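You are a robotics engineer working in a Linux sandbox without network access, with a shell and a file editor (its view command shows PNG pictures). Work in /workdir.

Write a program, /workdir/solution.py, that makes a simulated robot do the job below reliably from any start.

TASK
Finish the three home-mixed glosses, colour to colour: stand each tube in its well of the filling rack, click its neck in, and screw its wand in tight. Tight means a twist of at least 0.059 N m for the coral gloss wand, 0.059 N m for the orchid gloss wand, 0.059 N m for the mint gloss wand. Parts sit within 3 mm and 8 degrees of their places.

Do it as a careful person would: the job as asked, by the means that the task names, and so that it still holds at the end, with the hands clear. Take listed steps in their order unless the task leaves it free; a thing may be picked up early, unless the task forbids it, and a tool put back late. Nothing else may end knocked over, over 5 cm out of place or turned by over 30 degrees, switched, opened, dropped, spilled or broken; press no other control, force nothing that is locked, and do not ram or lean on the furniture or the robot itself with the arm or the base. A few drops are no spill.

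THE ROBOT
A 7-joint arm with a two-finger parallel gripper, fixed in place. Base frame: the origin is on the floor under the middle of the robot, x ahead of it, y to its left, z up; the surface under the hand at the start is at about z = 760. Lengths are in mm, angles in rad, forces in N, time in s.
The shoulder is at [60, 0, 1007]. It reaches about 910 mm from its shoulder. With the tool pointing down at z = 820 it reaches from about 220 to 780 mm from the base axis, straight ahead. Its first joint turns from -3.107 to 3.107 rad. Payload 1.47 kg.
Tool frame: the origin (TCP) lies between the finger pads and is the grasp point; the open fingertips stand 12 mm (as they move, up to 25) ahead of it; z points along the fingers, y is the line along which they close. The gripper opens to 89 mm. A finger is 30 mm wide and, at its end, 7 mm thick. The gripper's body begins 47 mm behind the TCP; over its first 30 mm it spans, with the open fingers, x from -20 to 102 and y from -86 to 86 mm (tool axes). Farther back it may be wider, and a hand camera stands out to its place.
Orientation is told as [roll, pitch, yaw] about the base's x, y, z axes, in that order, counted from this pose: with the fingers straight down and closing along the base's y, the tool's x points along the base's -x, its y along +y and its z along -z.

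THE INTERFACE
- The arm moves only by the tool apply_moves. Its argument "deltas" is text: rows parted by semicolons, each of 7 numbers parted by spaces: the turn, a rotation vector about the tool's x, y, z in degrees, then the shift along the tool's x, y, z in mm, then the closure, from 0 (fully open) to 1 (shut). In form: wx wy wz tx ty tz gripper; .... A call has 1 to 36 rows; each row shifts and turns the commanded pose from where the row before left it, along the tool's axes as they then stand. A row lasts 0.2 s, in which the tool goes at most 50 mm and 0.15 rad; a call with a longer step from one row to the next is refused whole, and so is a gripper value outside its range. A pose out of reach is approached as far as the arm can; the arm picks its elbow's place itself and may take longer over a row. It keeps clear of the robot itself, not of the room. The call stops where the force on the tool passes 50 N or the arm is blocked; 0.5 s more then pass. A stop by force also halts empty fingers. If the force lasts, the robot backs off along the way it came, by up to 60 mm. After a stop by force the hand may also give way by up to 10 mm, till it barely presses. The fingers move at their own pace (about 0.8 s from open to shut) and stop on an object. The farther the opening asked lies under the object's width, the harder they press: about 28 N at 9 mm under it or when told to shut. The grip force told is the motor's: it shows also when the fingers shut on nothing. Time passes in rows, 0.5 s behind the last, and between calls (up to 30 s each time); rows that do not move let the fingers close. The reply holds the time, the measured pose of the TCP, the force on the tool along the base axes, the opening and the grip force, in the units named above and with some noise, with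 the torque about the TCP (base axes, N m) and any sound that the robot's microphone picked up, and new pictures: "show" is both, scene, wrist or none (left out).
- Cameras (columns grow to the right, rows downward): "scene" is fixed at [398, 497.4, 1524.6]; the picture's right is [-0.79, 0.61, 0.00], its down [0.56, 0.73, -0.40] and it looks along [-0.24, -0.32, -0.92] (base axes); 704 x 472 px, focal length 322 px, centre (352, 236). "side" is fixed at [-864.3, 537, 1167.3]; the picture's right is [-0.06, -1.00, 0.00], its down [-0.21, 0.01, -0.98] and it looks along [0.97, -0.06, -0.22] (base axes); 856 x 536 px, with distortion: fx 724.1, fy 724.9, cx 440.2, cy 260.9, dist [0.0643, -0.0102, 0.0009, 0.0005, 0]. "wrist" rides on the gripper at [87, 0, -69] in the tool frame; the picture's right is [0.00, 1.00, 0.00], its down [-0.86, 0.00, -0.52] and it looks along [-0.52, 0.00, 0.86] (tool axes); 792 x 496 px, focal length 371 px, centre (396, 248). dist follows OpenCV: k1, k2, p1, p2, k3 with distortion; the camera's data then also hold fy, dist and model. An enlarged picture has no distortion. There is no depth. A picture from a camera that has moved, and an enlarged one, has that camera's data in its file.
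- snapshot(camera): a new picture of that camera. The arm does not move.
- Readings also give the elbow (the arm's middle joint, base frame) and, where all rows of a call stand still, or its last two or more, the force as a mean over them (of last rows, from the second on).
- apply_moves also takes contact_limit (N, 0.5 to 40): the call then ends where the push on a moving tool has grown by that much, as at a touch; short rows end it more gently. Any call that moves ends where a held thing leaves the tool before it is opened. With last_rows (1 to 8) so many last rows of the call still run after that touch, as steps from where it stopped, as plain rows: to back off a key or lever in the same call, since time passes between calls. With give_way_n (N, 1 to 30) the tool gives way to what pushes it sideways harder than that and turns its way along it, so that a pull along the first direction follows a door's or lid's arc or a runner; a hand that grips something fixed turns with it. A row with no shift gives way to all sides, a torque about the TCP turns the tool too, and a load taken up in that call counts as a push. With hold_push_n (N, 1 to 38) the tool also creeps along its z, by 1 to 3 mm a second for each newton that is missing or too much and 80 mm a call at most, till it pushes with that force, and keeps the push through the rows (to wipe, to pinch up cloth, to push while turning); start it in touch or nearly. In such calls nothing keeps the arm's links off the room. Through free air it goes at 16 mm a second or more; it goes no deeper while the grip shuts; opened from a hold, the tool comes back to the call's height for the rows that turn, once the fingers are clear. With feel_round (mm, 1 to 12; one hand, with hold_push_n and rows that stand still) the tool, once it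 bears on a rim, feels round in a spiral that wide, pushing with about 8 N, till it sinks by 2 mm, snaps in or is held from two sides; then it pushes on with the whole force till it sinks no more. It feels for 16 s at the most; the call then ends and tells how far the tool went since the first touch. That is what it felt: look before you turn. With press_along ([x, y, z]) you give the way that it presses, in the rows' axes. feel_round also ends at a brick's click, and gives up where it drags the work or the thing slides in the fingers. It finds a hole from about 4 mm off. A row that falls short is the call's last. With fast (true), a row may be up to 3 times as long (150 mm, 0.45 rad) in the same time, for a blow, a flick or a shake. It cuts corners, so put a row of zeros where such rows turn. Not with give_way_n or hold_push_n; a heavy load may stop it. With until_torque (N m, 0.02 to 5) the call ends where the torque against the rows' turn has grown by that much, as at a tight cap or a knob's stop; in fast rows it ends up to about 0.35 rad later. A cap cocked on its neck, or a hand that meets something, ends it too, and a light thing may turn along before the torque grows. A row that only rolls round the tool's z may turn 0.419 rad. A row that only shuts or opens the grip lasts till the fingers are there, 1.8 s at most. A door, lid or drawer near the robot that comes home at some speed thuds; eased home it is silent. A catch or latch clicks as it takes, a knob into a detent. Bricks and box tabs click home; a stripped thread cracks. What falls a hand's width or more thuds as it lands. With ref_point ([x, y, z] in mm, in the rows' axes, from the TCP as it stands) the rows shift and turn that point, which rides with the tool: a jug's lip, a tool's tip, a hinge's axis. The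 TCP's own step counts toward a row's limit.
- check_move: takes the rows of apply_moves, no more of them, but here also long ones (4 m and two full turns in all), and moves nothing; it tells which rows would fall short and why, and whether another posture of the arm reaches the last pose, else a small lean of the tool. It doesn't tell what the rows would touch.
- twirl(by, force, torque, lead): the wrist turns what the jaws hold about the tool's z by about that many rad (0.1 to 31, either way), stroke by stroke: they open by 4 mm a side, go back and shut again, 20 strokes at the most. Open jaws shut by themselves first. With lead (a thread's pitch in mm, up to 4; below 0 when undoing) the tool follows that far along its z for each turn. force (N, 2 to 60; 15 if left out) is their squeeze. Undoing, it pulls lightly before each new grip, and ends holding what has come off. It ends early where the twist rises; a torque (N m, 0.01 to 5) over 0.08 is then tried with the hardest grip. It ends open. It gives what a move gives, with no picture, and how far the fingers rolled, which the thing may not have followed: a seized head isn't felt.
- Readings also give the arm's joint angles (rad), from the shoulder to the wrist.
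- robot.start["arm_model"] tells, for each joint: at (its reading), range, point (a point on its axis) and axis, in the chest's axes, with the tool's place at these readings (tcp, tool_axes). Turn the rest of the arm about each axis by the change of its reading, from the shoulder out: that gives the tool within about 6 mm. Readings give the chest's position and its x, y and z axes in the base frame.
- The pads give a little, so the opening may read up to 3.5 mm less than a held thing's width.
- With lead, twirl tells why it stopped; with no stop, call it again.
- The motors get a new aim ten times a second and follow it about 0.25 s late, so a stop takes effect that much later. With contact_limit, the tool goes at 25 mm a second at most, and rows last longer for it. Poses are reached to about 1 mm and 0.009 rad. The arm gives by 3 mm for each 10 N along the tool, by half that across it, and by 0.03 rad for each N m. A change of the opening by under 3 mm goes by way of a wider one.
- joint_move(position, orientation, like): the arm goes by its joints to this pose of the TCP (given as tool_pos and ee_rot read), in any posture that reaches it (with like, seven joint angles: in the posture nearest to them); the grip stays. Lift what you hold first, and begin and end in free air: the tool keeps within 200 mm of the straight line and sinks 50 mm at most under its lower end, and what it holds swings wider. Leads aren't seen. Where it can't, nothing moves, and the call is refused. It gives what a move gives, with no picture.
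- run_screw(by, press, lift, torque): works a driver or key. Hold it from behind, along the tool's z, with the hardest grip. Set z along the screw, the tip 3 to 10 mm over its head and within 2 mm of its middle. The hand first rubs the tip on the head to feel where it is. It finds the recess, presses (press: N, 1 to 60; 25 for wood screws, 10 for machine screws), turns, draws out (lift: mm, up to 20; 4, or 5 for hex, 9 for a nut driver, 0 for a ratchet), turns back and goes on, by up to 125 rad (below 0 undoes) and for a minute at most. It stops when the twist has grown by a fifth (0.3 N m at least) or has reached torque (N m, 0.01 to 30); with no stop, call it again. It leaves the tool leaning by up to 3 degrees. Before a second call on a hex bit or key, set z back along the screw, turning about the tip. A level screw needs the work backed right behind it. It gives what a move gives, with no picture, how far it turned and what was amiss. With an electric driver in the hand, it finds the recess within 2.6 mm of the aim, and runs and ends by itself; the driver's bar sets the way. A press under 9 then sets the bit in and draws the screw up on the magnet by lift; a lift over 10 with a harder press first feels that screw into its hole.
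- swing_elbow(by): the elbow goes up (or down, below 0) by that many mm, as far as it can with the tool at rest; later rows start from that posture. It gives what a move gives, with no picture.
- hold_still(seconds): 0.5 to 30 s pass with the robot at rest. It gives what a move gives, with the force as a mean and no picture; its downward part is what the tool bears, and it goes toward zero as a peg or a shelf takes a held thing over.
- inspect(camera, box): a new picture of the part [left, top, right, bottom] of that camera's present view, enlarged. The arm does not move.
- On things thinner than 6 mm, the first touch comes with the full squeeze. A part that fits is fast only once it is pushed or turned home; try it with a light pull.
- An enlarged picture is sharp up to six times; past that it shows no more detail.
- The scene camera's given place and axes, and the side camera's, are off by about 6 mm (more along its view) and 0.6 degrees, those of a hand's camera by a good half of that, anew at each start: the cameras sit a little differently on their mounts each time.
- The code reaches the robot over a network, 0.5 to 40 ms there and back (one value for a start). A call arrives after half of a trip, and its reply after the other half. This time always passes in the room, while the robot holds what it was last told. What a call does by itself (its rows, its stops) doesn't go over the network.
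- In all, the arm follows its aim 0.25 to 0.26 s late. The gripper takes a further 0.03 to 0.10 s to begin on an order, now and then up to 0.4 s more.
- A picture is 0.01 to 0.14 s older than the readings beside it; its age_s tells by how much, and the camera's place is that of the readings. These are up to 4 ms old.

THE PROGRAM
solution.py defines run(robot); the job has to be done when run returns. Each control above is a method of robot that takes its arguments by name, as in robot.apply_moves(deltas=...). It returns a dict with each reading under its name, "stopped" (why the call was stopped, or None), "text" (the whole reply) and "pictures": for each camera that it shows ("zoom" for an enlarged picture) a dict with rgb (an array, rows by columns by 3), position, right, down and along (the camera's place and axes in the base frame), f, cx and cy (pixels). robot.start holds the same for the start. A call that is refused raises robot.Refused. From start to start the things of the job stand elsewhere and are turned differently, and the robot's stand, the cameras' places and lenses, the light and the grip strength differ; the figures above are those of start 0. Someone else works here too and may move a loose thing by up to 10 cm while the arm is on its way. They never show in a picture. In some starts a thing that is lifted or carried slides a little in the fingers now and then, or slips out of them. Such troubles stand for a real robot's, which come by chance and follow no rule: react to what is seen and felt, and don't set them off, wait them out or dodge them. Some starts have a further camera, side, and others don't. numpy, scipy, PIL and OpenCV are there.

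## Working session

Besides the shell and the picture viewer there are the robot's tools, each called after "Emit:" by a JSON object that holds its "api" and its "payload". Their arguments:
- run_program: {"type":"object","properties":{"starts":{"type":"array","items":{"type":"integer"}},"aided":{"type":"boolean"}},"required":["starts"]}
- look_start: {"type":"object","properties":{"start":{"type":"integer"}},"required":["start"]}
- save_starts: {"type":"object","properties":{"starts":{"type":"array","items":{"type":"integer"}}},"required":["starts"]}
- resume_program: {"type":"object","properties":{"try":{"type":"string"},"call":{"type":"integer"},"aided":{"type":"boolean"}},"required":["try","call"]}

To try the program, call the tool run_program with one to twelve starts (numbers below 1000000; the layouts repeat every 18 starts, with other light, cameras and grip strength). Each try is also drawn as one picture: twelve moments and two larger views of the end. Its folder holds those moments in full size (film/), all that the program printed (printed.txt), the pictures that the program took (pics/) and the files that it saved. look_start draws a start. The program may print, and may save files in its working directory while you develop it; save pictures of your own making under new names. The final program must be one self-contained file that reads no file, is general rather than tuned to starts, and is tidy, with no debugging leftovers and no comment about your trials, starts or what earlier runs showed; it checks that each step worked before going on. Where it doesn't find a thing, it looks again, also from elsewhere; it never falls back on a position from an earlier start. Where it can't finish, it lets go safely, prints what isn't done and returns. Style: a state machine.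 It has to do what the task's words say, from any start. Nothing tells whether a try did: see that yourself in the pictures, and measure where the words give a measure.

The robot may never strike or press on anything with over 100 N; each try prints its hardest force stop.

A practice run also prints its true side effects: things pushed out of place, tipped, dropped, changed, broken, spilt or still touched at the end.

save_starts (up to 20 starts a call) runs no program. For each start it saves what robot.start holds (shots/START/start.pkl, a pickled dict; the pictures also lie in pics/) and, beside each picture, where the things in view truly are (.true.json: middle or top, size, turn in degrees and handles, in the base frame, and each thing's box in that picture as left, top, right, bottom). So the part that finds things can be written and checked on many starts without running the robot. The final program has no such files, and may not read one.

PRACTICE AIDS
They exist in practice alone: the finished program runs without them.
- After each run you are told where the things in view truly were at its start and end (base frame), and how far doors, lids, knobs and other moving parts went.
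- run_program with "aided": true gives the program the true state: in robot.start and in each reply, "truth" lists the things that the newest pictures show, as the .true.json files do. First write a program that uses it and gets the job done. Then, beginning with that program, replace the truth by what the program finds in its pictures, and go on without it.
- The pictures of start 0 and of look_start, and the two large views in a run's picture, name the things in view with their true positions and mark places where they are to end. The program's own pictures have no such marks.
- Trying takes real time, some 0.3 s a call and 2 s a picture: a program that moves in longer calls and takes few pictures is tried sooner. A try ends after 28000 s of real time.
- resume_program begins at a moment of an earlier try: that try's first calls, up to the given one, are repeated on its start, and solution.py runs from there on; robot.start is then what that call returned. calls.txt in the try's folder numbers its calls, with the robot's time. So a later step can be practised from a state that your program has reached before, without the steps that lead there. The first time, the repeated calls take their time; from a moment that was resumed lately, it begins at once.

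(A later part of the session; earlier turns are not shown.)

```bash
cd /workdir; cat dev/mock.py; cat mp.py; ls runs/013_start8 | head -80; python - <<'E'
import pickle
d=pickle.load(open('shots/0/start.pkl','rb'))
print(d['arm_model']); print([k for k in d])
E
```

```text
"""Crude stand-in for the simulator: kinematic hand, painted pictures. Only for catching logic errors."""
import sys,os,numpy as np,cv2,runpy,json
from scipy.spatial.transform import Rotation as Rot
os.makedirs('/tmp/mock',exist_ok=True); os.chdir('/tmp/mock'); os.system('rm -f /tmp/mock/*')
S=runpy.run_path('/workdir/solution.py'); g=S['Job'].__init__.__globals__; globals().update({k:v for k,v in g.items() if not k.startswith('__')})
COL=dict(coral=(225,105,68),orchid=(135,75,165),mint=(85,175,135))
def prism(pl,w,l,c,top,bot,col):
    a=(np.arange(4)[:,None]*90+np.linspace(.1,89.9,5)).ravel()*DEG; o=np.c_[np.cos(a),np.sin(a),0*a]; r=np.sign(o)*([w/2-c,l/2-c,0])+o*c
    T,B=pl.at(r+top*UP),pl.at(r+bot*UP)
    return [(T,col),(B[::-1],col)]+[(np.array([T[i],B[i],B[(i+1)%20],T[(i+1)%20]]),col) for i in range(20)]
class Refused(Exception): pass
class Mock:
    Refused=Refused
    def __init__(s,n,drops):
        T={t['name']:t for t in json.load(open(f'/workdir/shots/{n}/pics/000_scene.true.json'))['things']}
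        s.rng=np.random.default_rng(n); s.drops=drops
        up=lambda t:Placement(at_height(t['centre'],t['foot_top_z'][1]),turn('z',t['yaw']*DEG))
        s.rack,s.board=up(T['filling rack']),up(T['tube board']); m=up(T['mint gloss wand']); s.block=Placement(m.top-38*UP,m.axes); s.parts={}
        for K,F,order in((TUBE,s.board,'mint coral orchid'),(NECK,s.board,'orchid mint coral'),(WAND,s.block,'coral mint orchid')):
            for c,h in zip(order.split(),K.homes): s.parts[K,c]=Placement(F.at(h),F.axes)
        s.p=np.array([300.,350,1090]); s.R=TOOL_DOWN.copy(); s.yaw=0.; s.op=89.; s.held=None; s.t=0; s.mount=s.rng.normal(size=6)*[2,2,2,.004,.004,.004]; s.tight=set(); s.since=0
        s.start=s.rep(); s.start['pictures']={'wrist':s.pic(370.7,396,248)}
    def rep(s,stopped=None,**k):
        b=np.arctan2(s.p[1],s.p[0]-60)
        return dict(stopped=stopped,text='',time=s.t,tool_pos=s.p.round(1),ee_rot=Rot.from_matrix(s.R@TOOL_DOWN).as_euler('xyz').round(3),ft_force=np.zeros(3),moment=[0,0,.15*(s.held in s.tight)],opening=s.op,gripper_force=0,**{'joint angles':[b,0,0,0,0,0,b-s.yaw-np.pi]},**k)
    def pic(s,f,cx,cy):
        d=dict(rgb=np.zeros((496,792,3),'u1'),f=f,cx=cx,cy=cy); v=View(d,s.p,s.R,s.mount); im=np.full((496,792,3),(90,48,38),'u1')
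        def paint(polys,cull=True):
            for P,c in sorted(polys,key=lambda x:-np.linalg.norm(x[0].mean(0)-v.place)):
                n=np.cross(P[1]-P[0],P[len(P)//2]-P[0]); n/=np.linalg.norm(n)+1e-9
                if (cull and n@(v.place-P[0])<0) or ((P-v.place)@v.axes[:,2]).min()<10: continue
                cv2.fillConvexPoly(im,np.rint(v.project(P)*16).astype('i4'),[x*(.6+.4*max(n[2],0)) for x in c],cv2.LINE_AA,4)
        paint(prism(s.board,170,105,3,0,-16,(190,185,175))); paint(prism(s.rack,200,70,3,0,-34,(170,170,170)))
        for c,l,w in zip(COL,LABELS,WELLS):
            paint(prism(Placement(s.rack.at(l),s.rack.axes),52,22,.1,0,0,COL[c])[:1]); paint(prism(Placement(s.rack.at(w),s.rack.axes),25,25,.1,0,0,(60,60,60))[:1])
        paint(prism(s.block,170,60,3,0,-62,(190,155,100))); items=[]
        for (K,c),pl in s.parts.items():
            P={TUBE:[(21.65,1.7,-.3,-58,(55,50,48))],NECK:[(12.4,6.2,-.2,-9.3,(190,190,190)),(22,2.3,-9.2,-19.9,COL[c]),(14.4,.5,-20,-28,(150,150,150))],WAND:[(20.6,10.3,-.3,-38.8,COL[c]),(3.5,1.75,-38.8,-88,(170,160,160))]}[K]
            for w,cc,t,b,col in P:
                if pl.axes[2,2]>.99 and (K,c)!=s.held and b<-25 and K is not TUBE and w<15: continue
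                e=pl.local(v.place)[2]; items.append((np.linalg.norm(pl.at(-K.length/2*UP)-v.place)+.01*abs(e-(t+b)/2),prism(pl,w,w,cc,t,b,col)))
            if K is TUBE: items.append((items[-1][0]-.001,prism(pl,15,15,1.7,-14.2,-55,COL[c])))
        for _,P in sorted(items,key=lambda x:-x[0]): paint(P)
        d['rgb']=np.clip(cv2.GaussianBlur(im,(0,0),.8)+s.rng.normal(size=im.shape)*2,0,255).astype('u1'); return d
    def snapshot(s,camera): return s.rep(pictures={'wrist':s.pic(370.7,396,248)})
    def inspect(s,camera,box):
        k=792/(box[2]-box[0]); return s.rep(pictures={'zoom':s.pic(370.7*k,(396-box[0])*k,(248-box[1])*k)})
    def hold_still(s,seconds): return s.rep()
    def check_move(s,deltas): return s.rep()
    def seat(s,K,c): return s.rack.at(WELLS[list(COL).index(c)])+UP*{TUBE:32,NECK:52,WAND:87}[K]
    def twirl(s,**k):
        if s.held and s.held not in s.tight: s.parts[s.held].top[2]-=5; s.p[2]-=5; s.tight.add(s.held)
        s.held=None; s.op=30; return s.rep()
    def fall(s,key,how):
        K=key[0]; pl=s.parts[key]
        for _ in range(999):
            xy=pl.top+s.rng.normal(size=3)*70
            if all((abs(F.local(xy))[:2]>np.array(z)/2+K.length/2+8).any() for F,z in((s.rack,(200,70)),(s.board,(170,105)),(s.block,(170,60)))): break
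        A=turn('z',s.rng.uniform(0,7))@turn('y',dict(lie=np.pi/2,stand=0,flip=np.pi)[how]); z=760+(K.length/2 if how!='lie' else 10.8)
        s.parts[key]=Placement(at_height(xy,z)+A[:,2]*K.length/2,A); print('MOCK drop',key[1],K.name,how,xy.round(),A[:,2].round(2))
    def apply_moves(s,deltas,contact_limit=None,**k):
        for row in deltas.split(';'):
            r=np.array(row.split(),float); assert np.linalg.norm(r[3:6])<=50 and np.linalg.norm(r[:3])*DEG<=.15,row; s.t+=.2
            s.p=s.p+s.R@r[3:6]; s.R=s.R@Rot.from_rotvec(r[:3],degrees=True).as_matrix(); s.yaw+=wrap(np.arctan2(-s.R[0,1],s.R[1,1])-s.yaw); want=89*(1-r[6])
            if want>22:
                if s.held:
                    pl=s.parts[s.held]; print('MOCK release',s.held[1],s.held[0].name,'off seat',(pl.top-s.seat(*s.held)).round(1),'top',pl.top.round(1),'axis',pl.axes[:,2].round(3))
                s.held=None; s.op=want
            elif not s.held:
                s.op=want
                for key,pl in s.parts.items():
                    q=(pl.at(np.linspace(0,-1,20)[:,None]*UP*(39 if key[0] is WAND else key[0].length))-s.p)@s.R
                    if (abs(q-[0,0,8])<[15,12,15]).all(1).any() and s.op<22 and s.was>22 and (not s.held or pl.top[2]>s.parts[s.held].top[2]): s.held=key; s.rel=pl.seen_from(s.p,s.R); s.since=0
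                if s.held: s.op=21.5
            s.was=s.op
            if s.held and s.held not in s.tight:
                pl=s.parts[s.held]=s.rel.carried(s.p,s.R); s.since+=1; name=s.held[1]+s.held[0].name
                if name in s.drops and s.since==12: s.fall(s.held,s.drops.pop(name)); s.held=None; s.op=s.was=0; return s.rep('the held thing left the tool')
                d=pl.top-s.seat(*s.held); low=760-pl.at(BOX_CORNERS*[20,20,s.held[0].length])[:,2].min()
                if contact_limit and ((np.linalg.norm(d[:2])<3 and d[2]<0) or low>0):
                    s.p[2]+=max(-d[2] if np.linalg.norm(d[:2])<3 else 0,low); s.parts[s.held]=s.rel.carried(s.p,s.R); return s.rep('changed by as much',heard='snap' if s.held[0] is NECK else None)
            elif contact_limit and s.op<3:
                z=max([pl.top[2] for pl in s.parts.values() if np.linalg.norm((pl.top-s.p)[:2])<12]+[0])
                if s.p[2]-25<z: s.p[2]=z+25; return s.rep('changed by as much')
        return s.rep()
m=Mock(int(sys.argv[1]),dict(a.split('=') for a in sys.argv[2:])); S['run'](m)
import sys,pickle,glob,numpy as np,cv2
out=sys.argv[1]; cols=int(sys.argv[2]); W=int(sys.argv[3]); crop=float(sys.argv[4]); fs=[f for p in sys.argv[5:] for f in sorted(glob.glob(p))]
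ims=[]
for f in fs:
    im=pickle.load(open(f,'rb'))['pic']['rgb']; w=im.shape[1]; c=int(w*(1-crop)/2); im=im[:,c:w-c]
    im=cv2.resize(im,(W,int(im.shape[0]*W/im.shape[1])),interpolation=cv2.INTER_AREA)
    cv2.putText(im,f.split('start')[-1][:-4],(2,11),0,.38,(255,255,0),1); ims.append(im)
H=max(i.shape[0] for i in ims); M=np.zeros((H*((len(ims)+cols-1)//cols),W*cols,3),'u1')
for i,im in enumerate(ims): M[i//cols*H:i//cols*H+im.shape[0],i%cols*W:i%cols*W+W]=im
cv2.imwrite(out,M[...,::-1])
003_survey.pkl
006_survey.pkl
009_calibrate.pkl
012_calibrate.pkl
015_calibrate.pkl
018_calibrate.pkl
021_calibrate.pkl
024_calibrate.pkl
027_calibrate.pkl
030_calibrate.pkl
033_calibrate.pkl
036_calibrate.pkl
039_locate_tube_coral.pkl
052_wide_tube_coral.pkl
055_stray_tube_coral.pkl
058_stray_tube_coral.pkl
061_stray_tube_coral.pkl
065_stray_tube_coral.pkl
069_locate_tube_orchid.pkl
082_wide_tube_orchid.pkl
085_stray_tube_orchid.pkl
088_stray_tube_orchid.pkl
092_locate_tube_mint.pkl
105_wide_tube_mint.pkl
108_stray_tube_mint.pkl
111_stray_tube_mint.pkl
114_stray_tube_mint.pkl
117_stray_tube_mint.pkl
121_locate_neck_coral.pkl
134_wide_neck_coral.pkl
137_stray_neck_coral.pkl
140_stray_neck_coral.pkl
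143_stray_neck_coral.pkl
146_stray_neck_coral.pkl
151_locate_neck_orchid.pkl
164_wide_neck_orchid.pkl
167_stray_neck_orchid.pkl
170_stray_neck_orchid.pkl
174_locate_neck_mint.pkl
187_wide_neck_mint.pkl
190_stray_neck_mint.pkl
193_stray_neck_mint.pkl
196_stray_neck_mint.pkl
200_stray_neck_mint.pkl
204_locate_wand_coral.pkl
210_locate_wand_coral.pkl
216_locate_wand_coral.pkl
228_locate_wand_mint.pkl
calls.txt
film
film.png
log.txt
pics
printed.txt
solution.py
{'at': [1.60797, 0.10716, 0.01222, 1.52646, -0.0014, 1.50779, -1.52175], 'range': [[-3.05433, 3.05433], [-2.02458, 2.05949], [-3.05433, 3.05433], [-0.05236, 3.15905], [-3.05433, 3.05433], [-1.65806, 3.10669], [-3.05433, 3.05433]], 'point': [[60.0, 0.0, 0.0], [60.0, 0.0, 0.0], [58.8, 31.3, 291.3], [56.3, 83.5, 285.7], [39.2, 429.7, 341.5], [39.2, 429.7, 341.5], [35.5, 505.7, 244.5]], 'axis': [[0.0, 0.0, 1.0], [-0.9993, -0.0371, 0.0], [-0.004, 0.107, 0.9943], [-0.9988, -0.0493, 0.0013], [-0.0493, 0.9968, -0.0629], [-0.9988, -0.0494, -0.0001], [0.0001, 0.0001, -1.0]], 'slides': [False, False, False, False, False, False, False], 'tcp': [35.5, 505.7, 94.7], 'tool_axes': [[-1.0, -0.0004, -0.0001], [-0.0004, 1.0, 0.0001], [0.0001, 0.0001, -1.0]]}
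['stopped', 'text', 'time', 'tool_pos', 'ee_rot', 'ft_force', 'moment', 'opening', 'gripper_force', 'joint angles', 'elbow', 'chest position', 'chest axes', 'pictures', 'arm_model']
```

```bash
cd /workdir; python - <<'E'
import pickle,glob,numpy as np
np.set_printoptions(precision=2,suppress=True,linewidth=170)
for s in (8,0):
  print('==',s)
  for f in sorted(glob.glob(f'runs/013_start{s}/*.pkl')):
    d=pickle.load(open(f,'rb')); r=d['rep']
    print(f.split('/')[-1][:-4].ljust(26),np.array(r['tool_pos']).round(0),np.array(r['ee_rot']),np.array(r['joint angles']),np.array(r['elbow']).round(0))
E
```

```text
== 8
003_survey                 [ 173.  524. 1153.] [-0.01  0.4  -1.78] [ 1.17 -0.1   0.18  1.76  0.03  1.09 -0.02] [  59.   24. 1303.]
006_survey                 [ 417.  396. 1155.] [ 0.   0.4 -2.3] [ 0.89 -0.11 -0.04  1.76 -0.01  1.09  0.  ] [  74.   14. 1302.]
009_calibrate              [492. 419. 977.] [ 0.    0.38 -0.77] [ 0.73  0.5  -0.14  1.37  0.45  1.38 -1.87] [ 205.  118. 1240.]
012_calibrate              [414. 412. 955.] [ 0.01  0.42 -2.33] [ 1.04  0.01 -0.18  2.22 -0.06  0.49  0.11] [  96.   44. 1301.]
015_calibrate              [318. 500. 953.] [ 0.    0.42 -2.34] [ 1.17  0.09 -0.05  2.13 -0.25  0.54  0.51] [  91.   72. 1294.]
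018_calibrate              [507. 326. 954.] [ 0.    0.42 -2.34] [ 0.85  0.05 -0.24  2.18  0.18  0.51 -0.32] [ 111.   44. 1299.]
021_calibrate              [462. 464. 944.] [-0.   -0.05 -2.34] [ 1.03  0.58 -0.24  1.32  0.14  1.32 -0.02] [ 174.  166. 1222.]
024_calibrate              [383. 381. 921.] [ 0.    0.73 -2.33] [ 0.05 -0.11  0.76  2.65 -0.29 -0.17  0.34] [  64.   40. 1305.]
027_calibrate              [508. 402. 981.] [ 0.   -0.26  2.37] [ 0.    0.67  0.93  1.36 -0.26  1.35  1.64] [ 266.   44. 1217.]
030_calibrate              [410. 496. 974.] [0.   0.44 2.38] [ 0.7   0.68  0.68  1.21 -0.79  1.61  2.13] [ 204.  165. 1212.]
033_calibrate              [631. 228. 982.] [ 0.    0.4  -2.13] [-0.66  0.54  1.16  1.77 -0.35  0.83 -0.46] [ 222.  -64. 1247.]
036_calibrate              [233. 604. 938.] [ 0.    0.4  -2.48] [ 0.63  0.52  0.89  1.73 -0.86  0.93  1.22] [ 175.  134. 1244.]
039_locate_tube_coral      [250. 619. 904.] [-0.    0.39 -2.46] [ 0.67  0.62  0.83  1.68 -0.92  0.88  1.2 ] [ 192.  156. 1226.]
052_wide_tube_coral        [ 303.  571. 1055.] [-0.01  0.39 -1.98] [ 0.14  0.44  1.24  1.67 -0.55  0.96  0.34] [ 191.   69. 1264.]
055_stray_tube_coral       [333. 510. 870.] [-0.    0.4  -2.06] [ 0.13  0.48  0.98  2.09 -0.83  0.48  0.57] [ 217.   63. 1254.]
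058_stray_tube_coral       [345. 557. 883.] [ 0.   -0.14 -0.49] [ 0.46  0.92  1.09  1.38 -0.94  1.39 -1.05] [ 262.  150. 1167.]
061_stray_tube_coral       [361. 549. 883.] [ 0.   -0.14  2.66] [ 0.52  0.74  0.71  1.42 -0.34  1.15  1.72] [ 238.  141. 1198.]
065_stray_tube_coral       [309. 470. 846.] [ 0.    0.88 -2.06] [ 0.19  0.33  0.84  2.27 -2.76  0.25  2.52] [ 177.   64. 1274.]
069_locate_tube_orchid     [284. 576. 905.] [-0.    0.4  -2.45] [ 0.68  0.43  0.64  1.86 -0.73  0.71  1.05] [ 164.  123. 1255.]
082_wide_tube_orchid       [ 412.  454. 1055.] [ 0.    0.39 -2.23] [ 0.09  0.05  0.84  1.89 -0.06  0.83  0.04] [ 106.   43. 1297.]
085_stray_tube_orchid      [520. 586. 873.] [ 0.    0.39 -2.23] [ 0.53  0.88  0.58  1.27 -0.62  0.75  0.31] [ 266.  151. 1162.]
088_stray_tube_orchid      [493. 549. 848.] [ 0.    0.87 -2.24] [ 1.27  0.78 -0.63  1.81 -0.91 -0.46  1.13] [ 161.  216. 1185.]
092_locate_tube_mint       [212. 661. 899.] [ 0.    0.4  -2.45] [ 1.2   0.59  0.27  1.54 -0.58  0.79  1.07] [ 118.  196. 1224.]
105_wide_tube_mint         [ 433.  437. 1058.] [ 0.    0.39 -2.27] [ 0.47  0.03  0.4   1.88 -0.01  0.84 -0.  ] [ 103.   46. 1298.]
108_stray_tube_mint        [455. 392. 907.] [-0.    0.4  -2.35] [ 0.44  0.15  0.34  2.21 -0.1   0.4   0.07] [ 136.   55. 1289.]
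111_stray_tube_mint        [486. 437. 916.] [-0.   -0.14 -0.79] [ 0.48  0.58  0.49  1.46 -0.43  1.21 -1.29] [ 225.  114. 1228.]
114_stray_tube_mint        [496. 426. 917.] [ 0.   -0.14  2.36] [0.7  0.52 0.03 1.48 0.13 1.16 1.45] [ 208.  124. 1237.]
117_stray_tube_mint        [426. 367. 869.] [ 0.    0.87 -2.35] [ 0.38  0.15  0.38  2.28 -3.02  0.15  2.96] [ 136.   53. 1289.]
121_locate_neck_coral      [243. 540. 874.] [-0.01  0.39 -2.45] [ 0.91  0.29  0.39  2.09 -0.65  0.53  1.1 ] [ 123.  116. 1274.]
134_wide_neck_coral        [ 363.  488. 1054.] [ 0.    0.39 -2.12] [ 0.47  0.04  0.56  1.89 -0.03  0.83  0.02] [  98.   49. 1300.]
137_stray_neck_coral       [371. 484. 910.] [-0.01  0.4  -2.14] [ 0.5   0.21  0.5   2.13 -0.21  0.43  0.15] [ 141.   77. 1284.]
140_stray_neck_coral       [388. 529. 918.] [ 0.   -0.14 -0.57] [ 0.58  0.67  0.69  1.38 -0.57  1.28 -1.23] [ 220.  146. 1210.]
143_stray_neck_coral       [401. 518. 919.] [-0.   -0.14  2.57] [0.79 0.57 0.21 1.42 0.04 1.17 1.52] [ 194.  152. 1227.]
146_stray_neck_coral       [348. 447. 873.] [ 0.    0.87 -2.14] [ 0.46  0.19  0.5   2.23 -2.92  0.13  2.82] [ 138.   69. 1287.]
151_locate_neck_orchid     [169. 626. 877.] [ 0.    0.4  -2.45] [ 1.14  0.5   0.38  1.75 -0.7   0.74  1.24] [ 119.  177. 1240.]
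164_wide_neck_orchid       [ 232.  584. 1052.] [ 0.    0.39 -1.86] [ 0.68  0.19  0.67  1.75 -0.17  0.86  0.11] [ 112.   85. 1289.]
167_stray_neck_orchid      [270. 604. 880.] [-0.    0.39 -1.91] [ 0.78  0.48  0.5   1.87 -0.44  0.48  0.29] [ 171.  143. 1245.]
170_stray_neck_orchid      [258. 564. 848.] [-0.    0.87 -1.92] [ 1.78  0.57 -0.71  2.31 -0.52 -0.6   0.68] [  56.  194. 1230.]
174_locate_neck_mint       [205. 582. 875.] [ 0.    0.39 -2.45] [ 1.81  0.4  -0.46  1.97 -0.17  0.52  0.85] [  44.  157. 1260.]
187_wide_neck_mint         [ 394.  448. 1054.] [-0.    0.39 -2.21] [ 1.2  -0.02 -0.27  1.96 -0.01  0.81  0.01] [  89.   36. 1303.]
190_stray_neck_mint        [402. 443. 910.] [-0.    0.39 -2.22] [ 1.15  0.14 -0.24  2.19  0.09  0.42 -0.07] [ 107.   81. 1292.]
193_stray_neck_mint        [426. 488. 919.] [ 0.01 -0.14 -0.66] [ 1.04  0.52 -0.09  1.48 -0.1   1.15 -1.48] [ 159.  161. 1237.]
196_stray_neck_mint        [438. 477. 919.] [ 0.   -0.14  2.49] [ 1.28  0.59 -0.58  1.46  0.48  1.23  1.25] [ 145.  186. 1224.]
200_stray_neck_mint        [377. 411. 874.] [-0.    0.88 -2.23] [ 1.98  0.69 -1.34  2.55 -0.77 -0.84  1.03] [  28.  200. 1225.]
204_locate_wand_coral      [580. 252. 936.] [ 0.   0.4 -2.1] [ 0.89  0.93 -1.16  1.28 -1.92 -1.32  1.82] [ 253.  160. 1167.]
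210_locate_wand_coral      [581. 251. 939.] [ 0.    0.39 -2.1 ] [ 0.93  1.05 -1.36  1.28 -1.74 -1.45  1.78] [ 254.  178. 1144.]
216_locate_wand_coral      [581. 252. 939.] [-0.    0.39 -2.09] [ 0.87  0.93 -1.15  1.25 -1.93 -1.33  1.83] [ 257.  160. 1167.]
228_locate_wand_mint       [629. 221. 940.] [ 0.   0.4 -2.1] [ 0.65  1.17 -1.35  0.89 -1.64 -1.54  1.9 ] [ 308.  127. 1110.]
== 0
003_hand0_38               [  35.  506. 1102.] [0. 0. 0.] [ 1.61  0.11  0.01  1.53 -0.    1.51 -1.52] [  57.   87. 1291.]
006_hand0_22               [  35.  506. 1102.] [0. 0. 0.] [ 1.61  0.11  0.01  1.53 -0.    1.51 -1.52] [  57.   87. 1291.]
009_hand0_70               [  35.  506. 1102.] [0. 0. 0.] [ 1.61  0.11  0.01  1.53 -0.    1.51 -1.52] [  57.   87. 1291.]
012_hand-90_38             [  35.  506. 1102.] [ 0.   -0.   -1.57] [1.61 0.11 0.01 1.52 0.   1.51 0.05] [  57.   80. 1294.]
015_survey                 [  33.  535. 1152.] [ 0.    0.39 -1.52] [ 1.6  -0.1   0.02  1.76  0.    1.09  0.  ] [  58.   23. 1306.]
018_survey                 [ 306.  477. 1153.] [-0.01  0.39 -2.04] [ 1.38 -0.1  -0.27  1.75 -0.03  1.09  0.02] [  75.   16. 1301.]
021_calibrate              [338. 347. 977.] [ 0.01  0.38 -0.77] [ 1.44 -0.1  -0.7   2.13  0.35  1.13 -1.79] [  96.    4. 1303.]
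024_calibrate              [264. 342. 955.] [ 0.01  0.42 -2.33] [ 0.92 -0.5   0.16  2.69 -0.07  0.54  0.32] [  -5.  -70. 1289.]
027_calibrate              [169. 432. 955.] [-0.01  0.42 -2.34] [ 0.9  -0.32  0.48  2.5  -0.15  0.58  0.7 ] [  14.  -21. 1299.]
030_calibrate              [357. 251. 954.] [-0.01  0.42 -2.34] [ 0.85 -0.54 -0.17  2.73 -0.07  0.54 -0.07] [  -4.  -84. 1285.]
033_calibrate              [312. 393. 946.] [-0.   -0.05 -2.34] [0.96 0.05 0.04 2.04 0.01 1.11 0.19] [  97.   56. 1299.]
036_calibrate              [356. 331. 980.] [ 0.   -0.26  2.38] [ 0.8  -0.08 -0.07  2.1   0.27  1.15  1.37] [  82.   16. 1305.]
039_calibrate              [258. 425. 974.] [-0.    0.43  2.37] [ 1.07  0.15  0.27  1.85 -0.42  1.4   2.23] [  95.   89. 1289.]
042_calibrate              [459. 229. 979.] [ 0.    0.39 -2.27] [ 1.2  -0.35 -0.7   2.42 -0.14  0.64 -0.28] [  66.  -71. 1296.]
045_calibrate              [ 95. 514. 932.] [ 0.    0.39 -1.92] [ 1.46 -0.02  0.07  2.31 -0.25  0.49  0.5 ] [  60.   46. 1301.]
048_locate_tube_coral      [110. 536. 902.] [ 0.   0.4 -1.9] [ 1.44  0.1   0.06  2.26 -0.26  0.41  0.47] [  68.   84. 1294.]
061_wide_tube_coral        [ 205.  452. 1051.] [ 0.01  0.39 -1.88] [ 1.25 -0.3   0.01  2.25 -0.    0.81  0.  ] [  50.  -36. 1303.]
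064_stray_tube_coral       [207. 450. 886.] [ 0.    0.39 -1.89] [ 1.22 -0.06  0.04  2.52 -0.01  0.29  0.01] [  72.   35. 1302.]
067_stray_tube_coral       [218. 500. 898.] [ 0.   -0.14 -0.32] [ 1.29  0.26  0.02  1.93 -0.17  0.97 -1.41] [  94.  123. 1280.]
070_stray_tube_coral       [229. 497. 898.] [ 0.   -0.14  2.83] [ 1.46  0.27 -0.29  1.92  0.26  0.99  1.35] [  87.  125. 1276.]
073_stray_tube_coral       [225. 503. 897.] [-0.01 -0.14 -1.89] [ 1.35  0.37 -0.11  1.74  0.05  1.18 -0.03] [  99.  148. 1259.]
076_locate_tube_orchid     [163. 519. 900.] [ 0.    0.39 -1.9 ] [ 1.46  0.07 -0.08  2.31 -0.14  0.37  0.26] [  74.   72. 1297.]
089_wide_tube_orchid       [ 232.  440. 1052.] [ 0.    0.39 -1.94] [ 1.35 -0.31 -0.14  2.25 -0.07  0.81  0.05] [  58.  -40. 1303.]
092_stray_tube_orchid      [280. 505. 866.] [-0.    0.39 -1.98] [ 1.29  0.21 -0.12  2.26  0.08  0.28 -0.06] [  96.  106. 1282.]
095_stray_tube_orchid      [296. 553. 880.] [-0.   -0.14 -0.41] [ 1.15  0.53  0.08  1.57 -0.21  1.06 -1.41] [ 136.  176. 1235.]
098_stray_tube_orchid      [306. 549. 880.] [ 0.   -0.14  2.73] [ 1.4   0.56 -0.38  1.56  0.39  1.09  1.3 ] [ 112.  195. 1228.]
101_stray_tube_orchid      [261. 457. 860.] [-0.    0.87 -1.99] [ 2.04  0.4  -1.02  2.68 -0.45 -0.73  0.55] [  37.  143. 1267.]
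105_locate_tube_mint       [ 57. 553. 900.] [ 0.    0.4  -1.89] [ 2.46  0.23 -0.87  2.2   0.07  0.42  0.34] [   3.   92. 1282.]
118_wide_tube_mint         [ 118.  511. 1051.] [ 0.    0.4  -1.69] [ 2.22 -0.23 -0.71  2.12 -0.23  0.81  0.17] [ 104.   -4. 1301.]
121_stray_tube_mint        [180. 591. 885.] [ 0.    0.39 -1.77] [ 2.01  0.4  -0.66  2.01  0.5   0.46 -0.35] [  24.  152. 1261.]
124_stray_tube_mint        [185. 641. 897.] [ 0.   -0.14 -0.2 ] [ 1.66  0.74 -0.37  1.23  0.11  1.21 -1.59] [  58.  235. 1188.]
127_stray_tube_mint        [195. 639. 898.] [ 0.   -0.14  2.95] [ 1.76  0.85 -0.76  1.19  0.7   1.36  1.2 ] [  49.  246. 1172.]
130_stray_tube_mint        [171. 548. 860.] [-0.    0.88 -1.77] [ 1.69  0.36 -0.38  2.5  -0.2  -0.59  0.25] [  61.  152. 1264.]
133_locate_neck_coral      [145. 466. 873.] [-0.   0.4 -1.9] [ 2.45 -0.06 -1.08  2.52 -0.37  0.27  0.45] [  85.   40. 1304.]
142_locate_neck_coral      [145. 466. 872.] [ 0.01  0.4  -1.9 ] [ 2.52 -0.06 -1.15  2.52 -0.39  0.27  0.47] [  85.   42. 1304.]
151_locate_neck_coral      [144. 465. 874.] [ 0.   0.4 -1.9] [ 2.52 -0.07 -1.15  2.52 -0.43  0.28  0.51] [  88.   38. 1301.]
164_wide_neck_coral        [ 206.  429. 1051.] [ 0.   0.4 -1.9] [ 2.11 -0.53 -0.73  2.29 -0.52  0.91  0.39] [ 148.  -79. 1282.]
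167_stray_neck_coral       [274. 478. 868.] [ 0.    0.39 -1.99] [ 2.16  0.24 -0.98  2.33  0.55  0.32 -0.41] [  43.  104. 1285.]
170_stray_neck_coral       [288. 526. 881.] [-0.   -0.14 -0.42] [ 1.76  0.52 -0.67  1.72  0.21  1.01 -1.66] [  57.  185. 1240.]
173_stray_neck_coral       [298. 520. 881.] [ 0.   -0.14  2.73] [ 1.94  0.76 -1.13  1.67  0.87  1.27  1.  ] [  26.  220. 1203.]
176_stray_neck_coral       [252. 430. 861.] [ 0.    0.87 -1.99] [ 1.86  0.23 -0.77  2.81 -0.21 -0.72  0.25] [  66.  111. 1285.]
179_locate_neck_orchid     [ 39. 500. 872.] [ 0.01  0.4  -1.9 ] [ 2.58  0.1  -0.95  2.41 -0.24  0.32  0.62] [  32.   67. 1297.]
192_wide_neck_orchid       [ 189.  420. 1051.] [ 0.    0.4  -1.87] [ 1.96 -0.53 -0.58  2.34 -0.42  0.89  0.32] [ 128.  -88. 1281.]
195_stray_neck_orchid      [158. 362. 868.] [ 0.01  0.4  -1.83] [ 1.81 -0.41 -0.63  2.84 -0.68  0.3   0.48] [ 110.  -66. 1293.]
198_stray_neck_orchid      [165. 413. 880.] [ 0.   -0.14 -0.26] [ 2.87 -0.16 -1.47  2.32 -0.39  0.89 -1.22] [ 114.   39. 1298.]
201_stray_neck_orchid      [176. 411. 880.] [ 0.   -0.14  2.89] [ 1.66 -0.01 -0.42  2.32  0.18  0.85  1.37] [  78.   46. 1298.]
204_stray_neck_orchid      [171. 418. 881.] [-0.01 -0.14 -1.83] [ 1.72  0.1  -0.42  2.17  0.05  1.02 -0.04] [  70.   77. 1295.]
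207_locate_neck_mint       [ 92. 484. 873.] [ 0.   0.4 -1.9] [ 1.8   0.01 -0.3   2.48 -0.34  0.29  0.56] [  62.   55. 1302.]
220_wide_neck_mint         [ 117.  470. 1051.] [ 0.    0.39 -1.69] [ 1.75 -0.32 -0.27  2.24 -0.13  0.81  0.1 ] [  84.  -38. 1302.]
223_stray_neck_mint        [124. 471. 885.] [-0.    0.39 -1.7 ] [ 1.71 -0.06 -0.28  2.52 -0.03  0.28  0.02] [  70.   35. 1303.]
226_stray_neck_mint        [126. 521. 898.] [ 0.   -0.14 -0.14] [ 1.76  0.27 -0.29  1.92 -0.08  0.97 -1.47] [  48.  127. 1275.]
229_stray_neck_mint        [137. 521. 899.] [ 0.   -0.14  3.  ] [ 2.02  0.34 -0.72  1.9   0.42  1.04  1.24] [  32.  140. 1268.]
232_stray_neck_mint        [132. 527. 898.] [-0.   -0.14 -1.71] [ 1.82  0.41 -0.45  1.72  0.19  1.19 -0.13] [  43.  161. 1253.]
236_locate_wand_coral      [420. 255. 936.] [ 0.    0.39 -2.25] [ 1.42 -0.41 -0.85  2.55 -0.36  0.51 -0.05] [  87.  -88. 1289.]
249_wide_wand_coral        [ 381.  291. 1051.] [-0.    0.39 -2.4 ] [ 1.58 -0.61 -0.7   2.34 -0.55  0.95  0.42] [  96. -137. 1272.]
253_stray_wand_coral       [348. 305. 894.] [ 0.    0.4  -2.33] [ 1.6  -0.38 -0.85  2.67 -0.69  0.4   0.5 ] [ 101.  -75. 1292.]
257_stray_wand_coral       [378. 346. 907.] [-0.   -0.14 -0.76] [ 2.7  -0.46 -1.69  2.09 -0.66  1.12 -1.04] [ 205.  -11. 1268.]
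260_stray_wand_coral       [387. 338. 907.] [ 0.   -0.14  2.39] [ 2.69 -0.23 -1.9   2.13 -0.09  0.95  1.59] [ 153.   10. 1289.]
263_stray_wand_coral       [386. 346. 908.] [-0.   -0.14 -2.33] [ 2.8  -0.58 -1.79  1.94 -0.56  1.27  0.42] [ 237.  -10. 1243.]
266_locate_wand_orchid     [508. 185. 937.] [-0.01  0.4  -2.26] [ 1.81 -0.76 -1.39  2.33 -0.84  0.76  0.04] [ 159. -175. 1229.]
279_wide_wand_orchid       [ 356.  310. 1050.] [-0.    0.39 -2.33] [ 1.91 -0.78 -0.84  2.33 -0.77  1.09  0.59] [ 156. -157. 1240.]
283_stray_wand_orchid      [473. 455. 867.] [-0.    0.4  -2.31] [ 3.   -0.73 -2.05  1.92 -1.06  0.67  0.68] [ 277.   17. 1210.]
293_locate_wand_mint       [464. 221. 937.] [ 0.    0.4  -2.26] [ 1.99 -1.24 -1.27  2.37 -1.29  1.17  0.42] [ 215. -227. 1116.]
306_wide_wand_mint         [ 442.  241. 1051.] [-0.    0.4  -2.58] [ 2.04 -1.05 -0.98  2.23 -1.08  1.35  0.77] [ 204. -193. 1180.]
310_stray_wand_mint        [455. 448. 868.] [ 0.    0.4  -2.29] [ 2.83 -1.04 -1.71  1.96 -1.42  0.97  0.82] [ 320.  -28. 1146.]
```

```bash
cd /workdir; python mp.py m.png 3 520 1 'runs/013_start0/*wide*.pkl'; python mp.py m2.png 2 792 1 'runs/013_start0/*hand*.pkl'
```

```text
(no output)
```

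View /workdir/m.png

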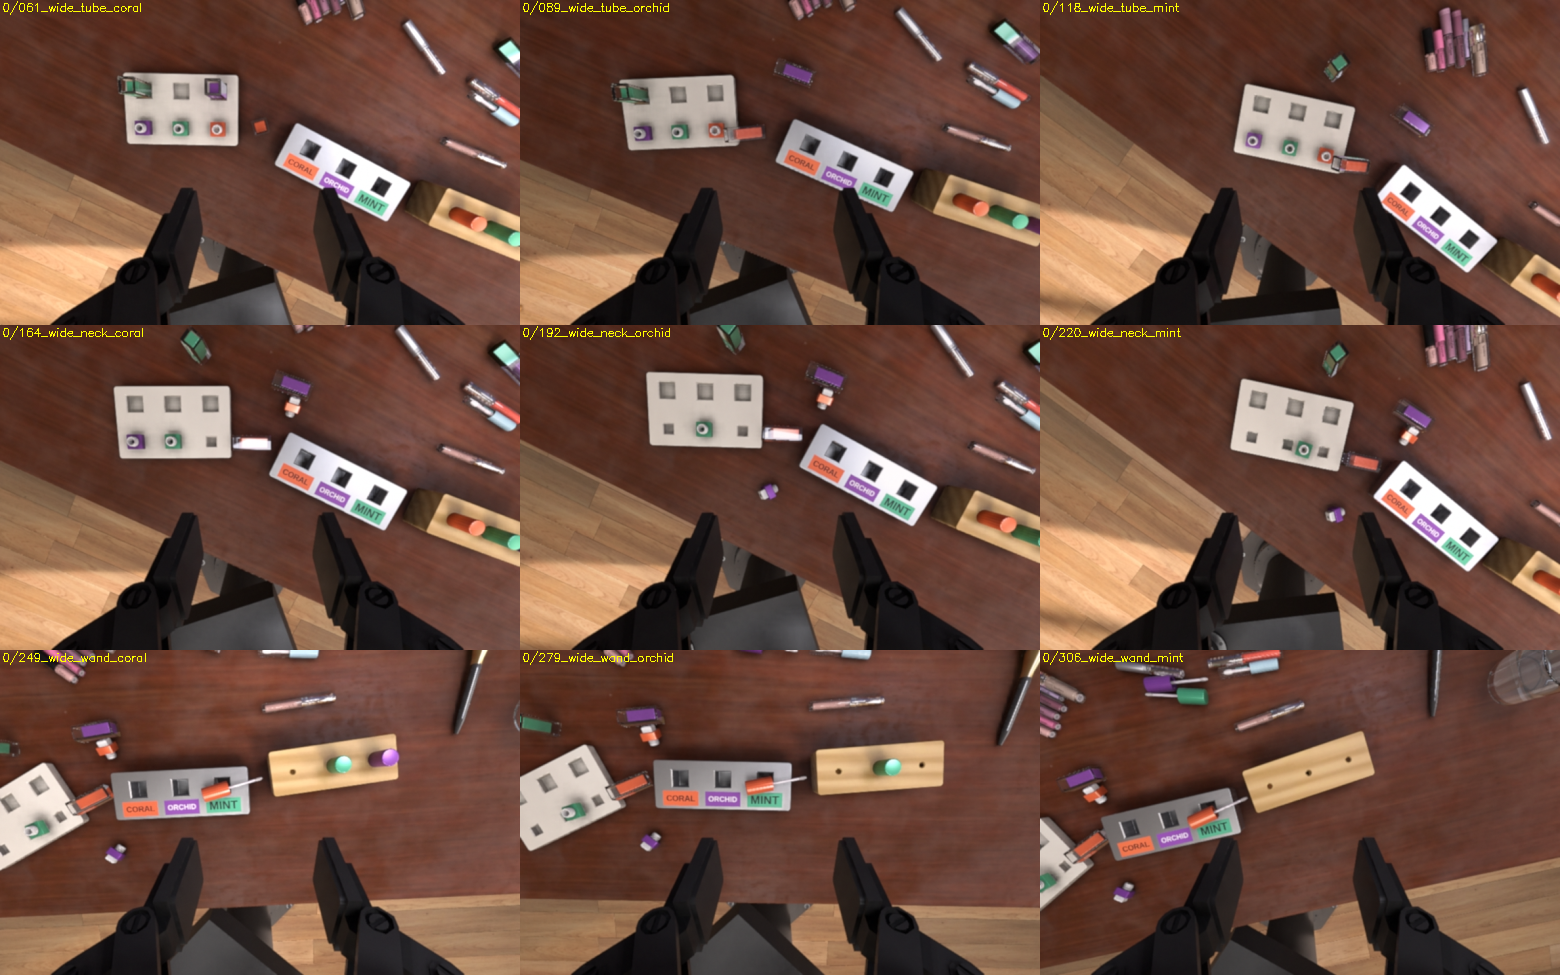

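View /workdir/m2.png

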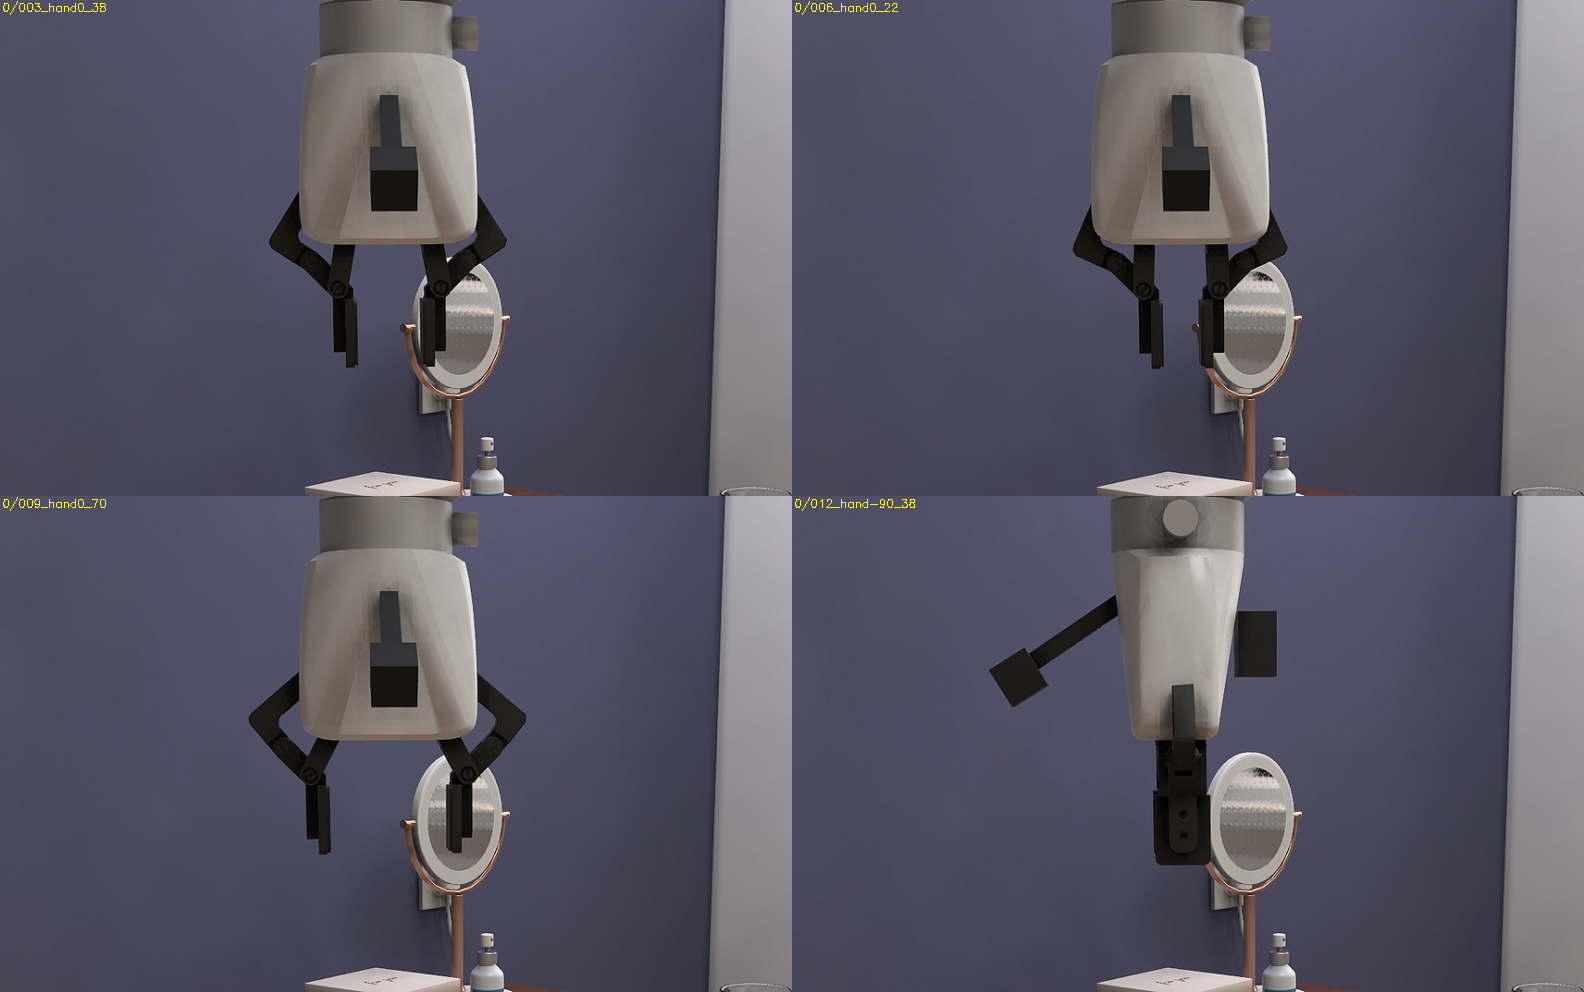

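```bash
cd /workdir; python mp.py m.png 7 240 0.7 'runs/013_start*/*stray_neck*.pkl'; python mp.py m2.png 8 210 0.8 'runs/013_start*/*stray_tube*.pkl' 'runs/013_start*/*stray_wand*.pkl'
```

```text
(no output)
```

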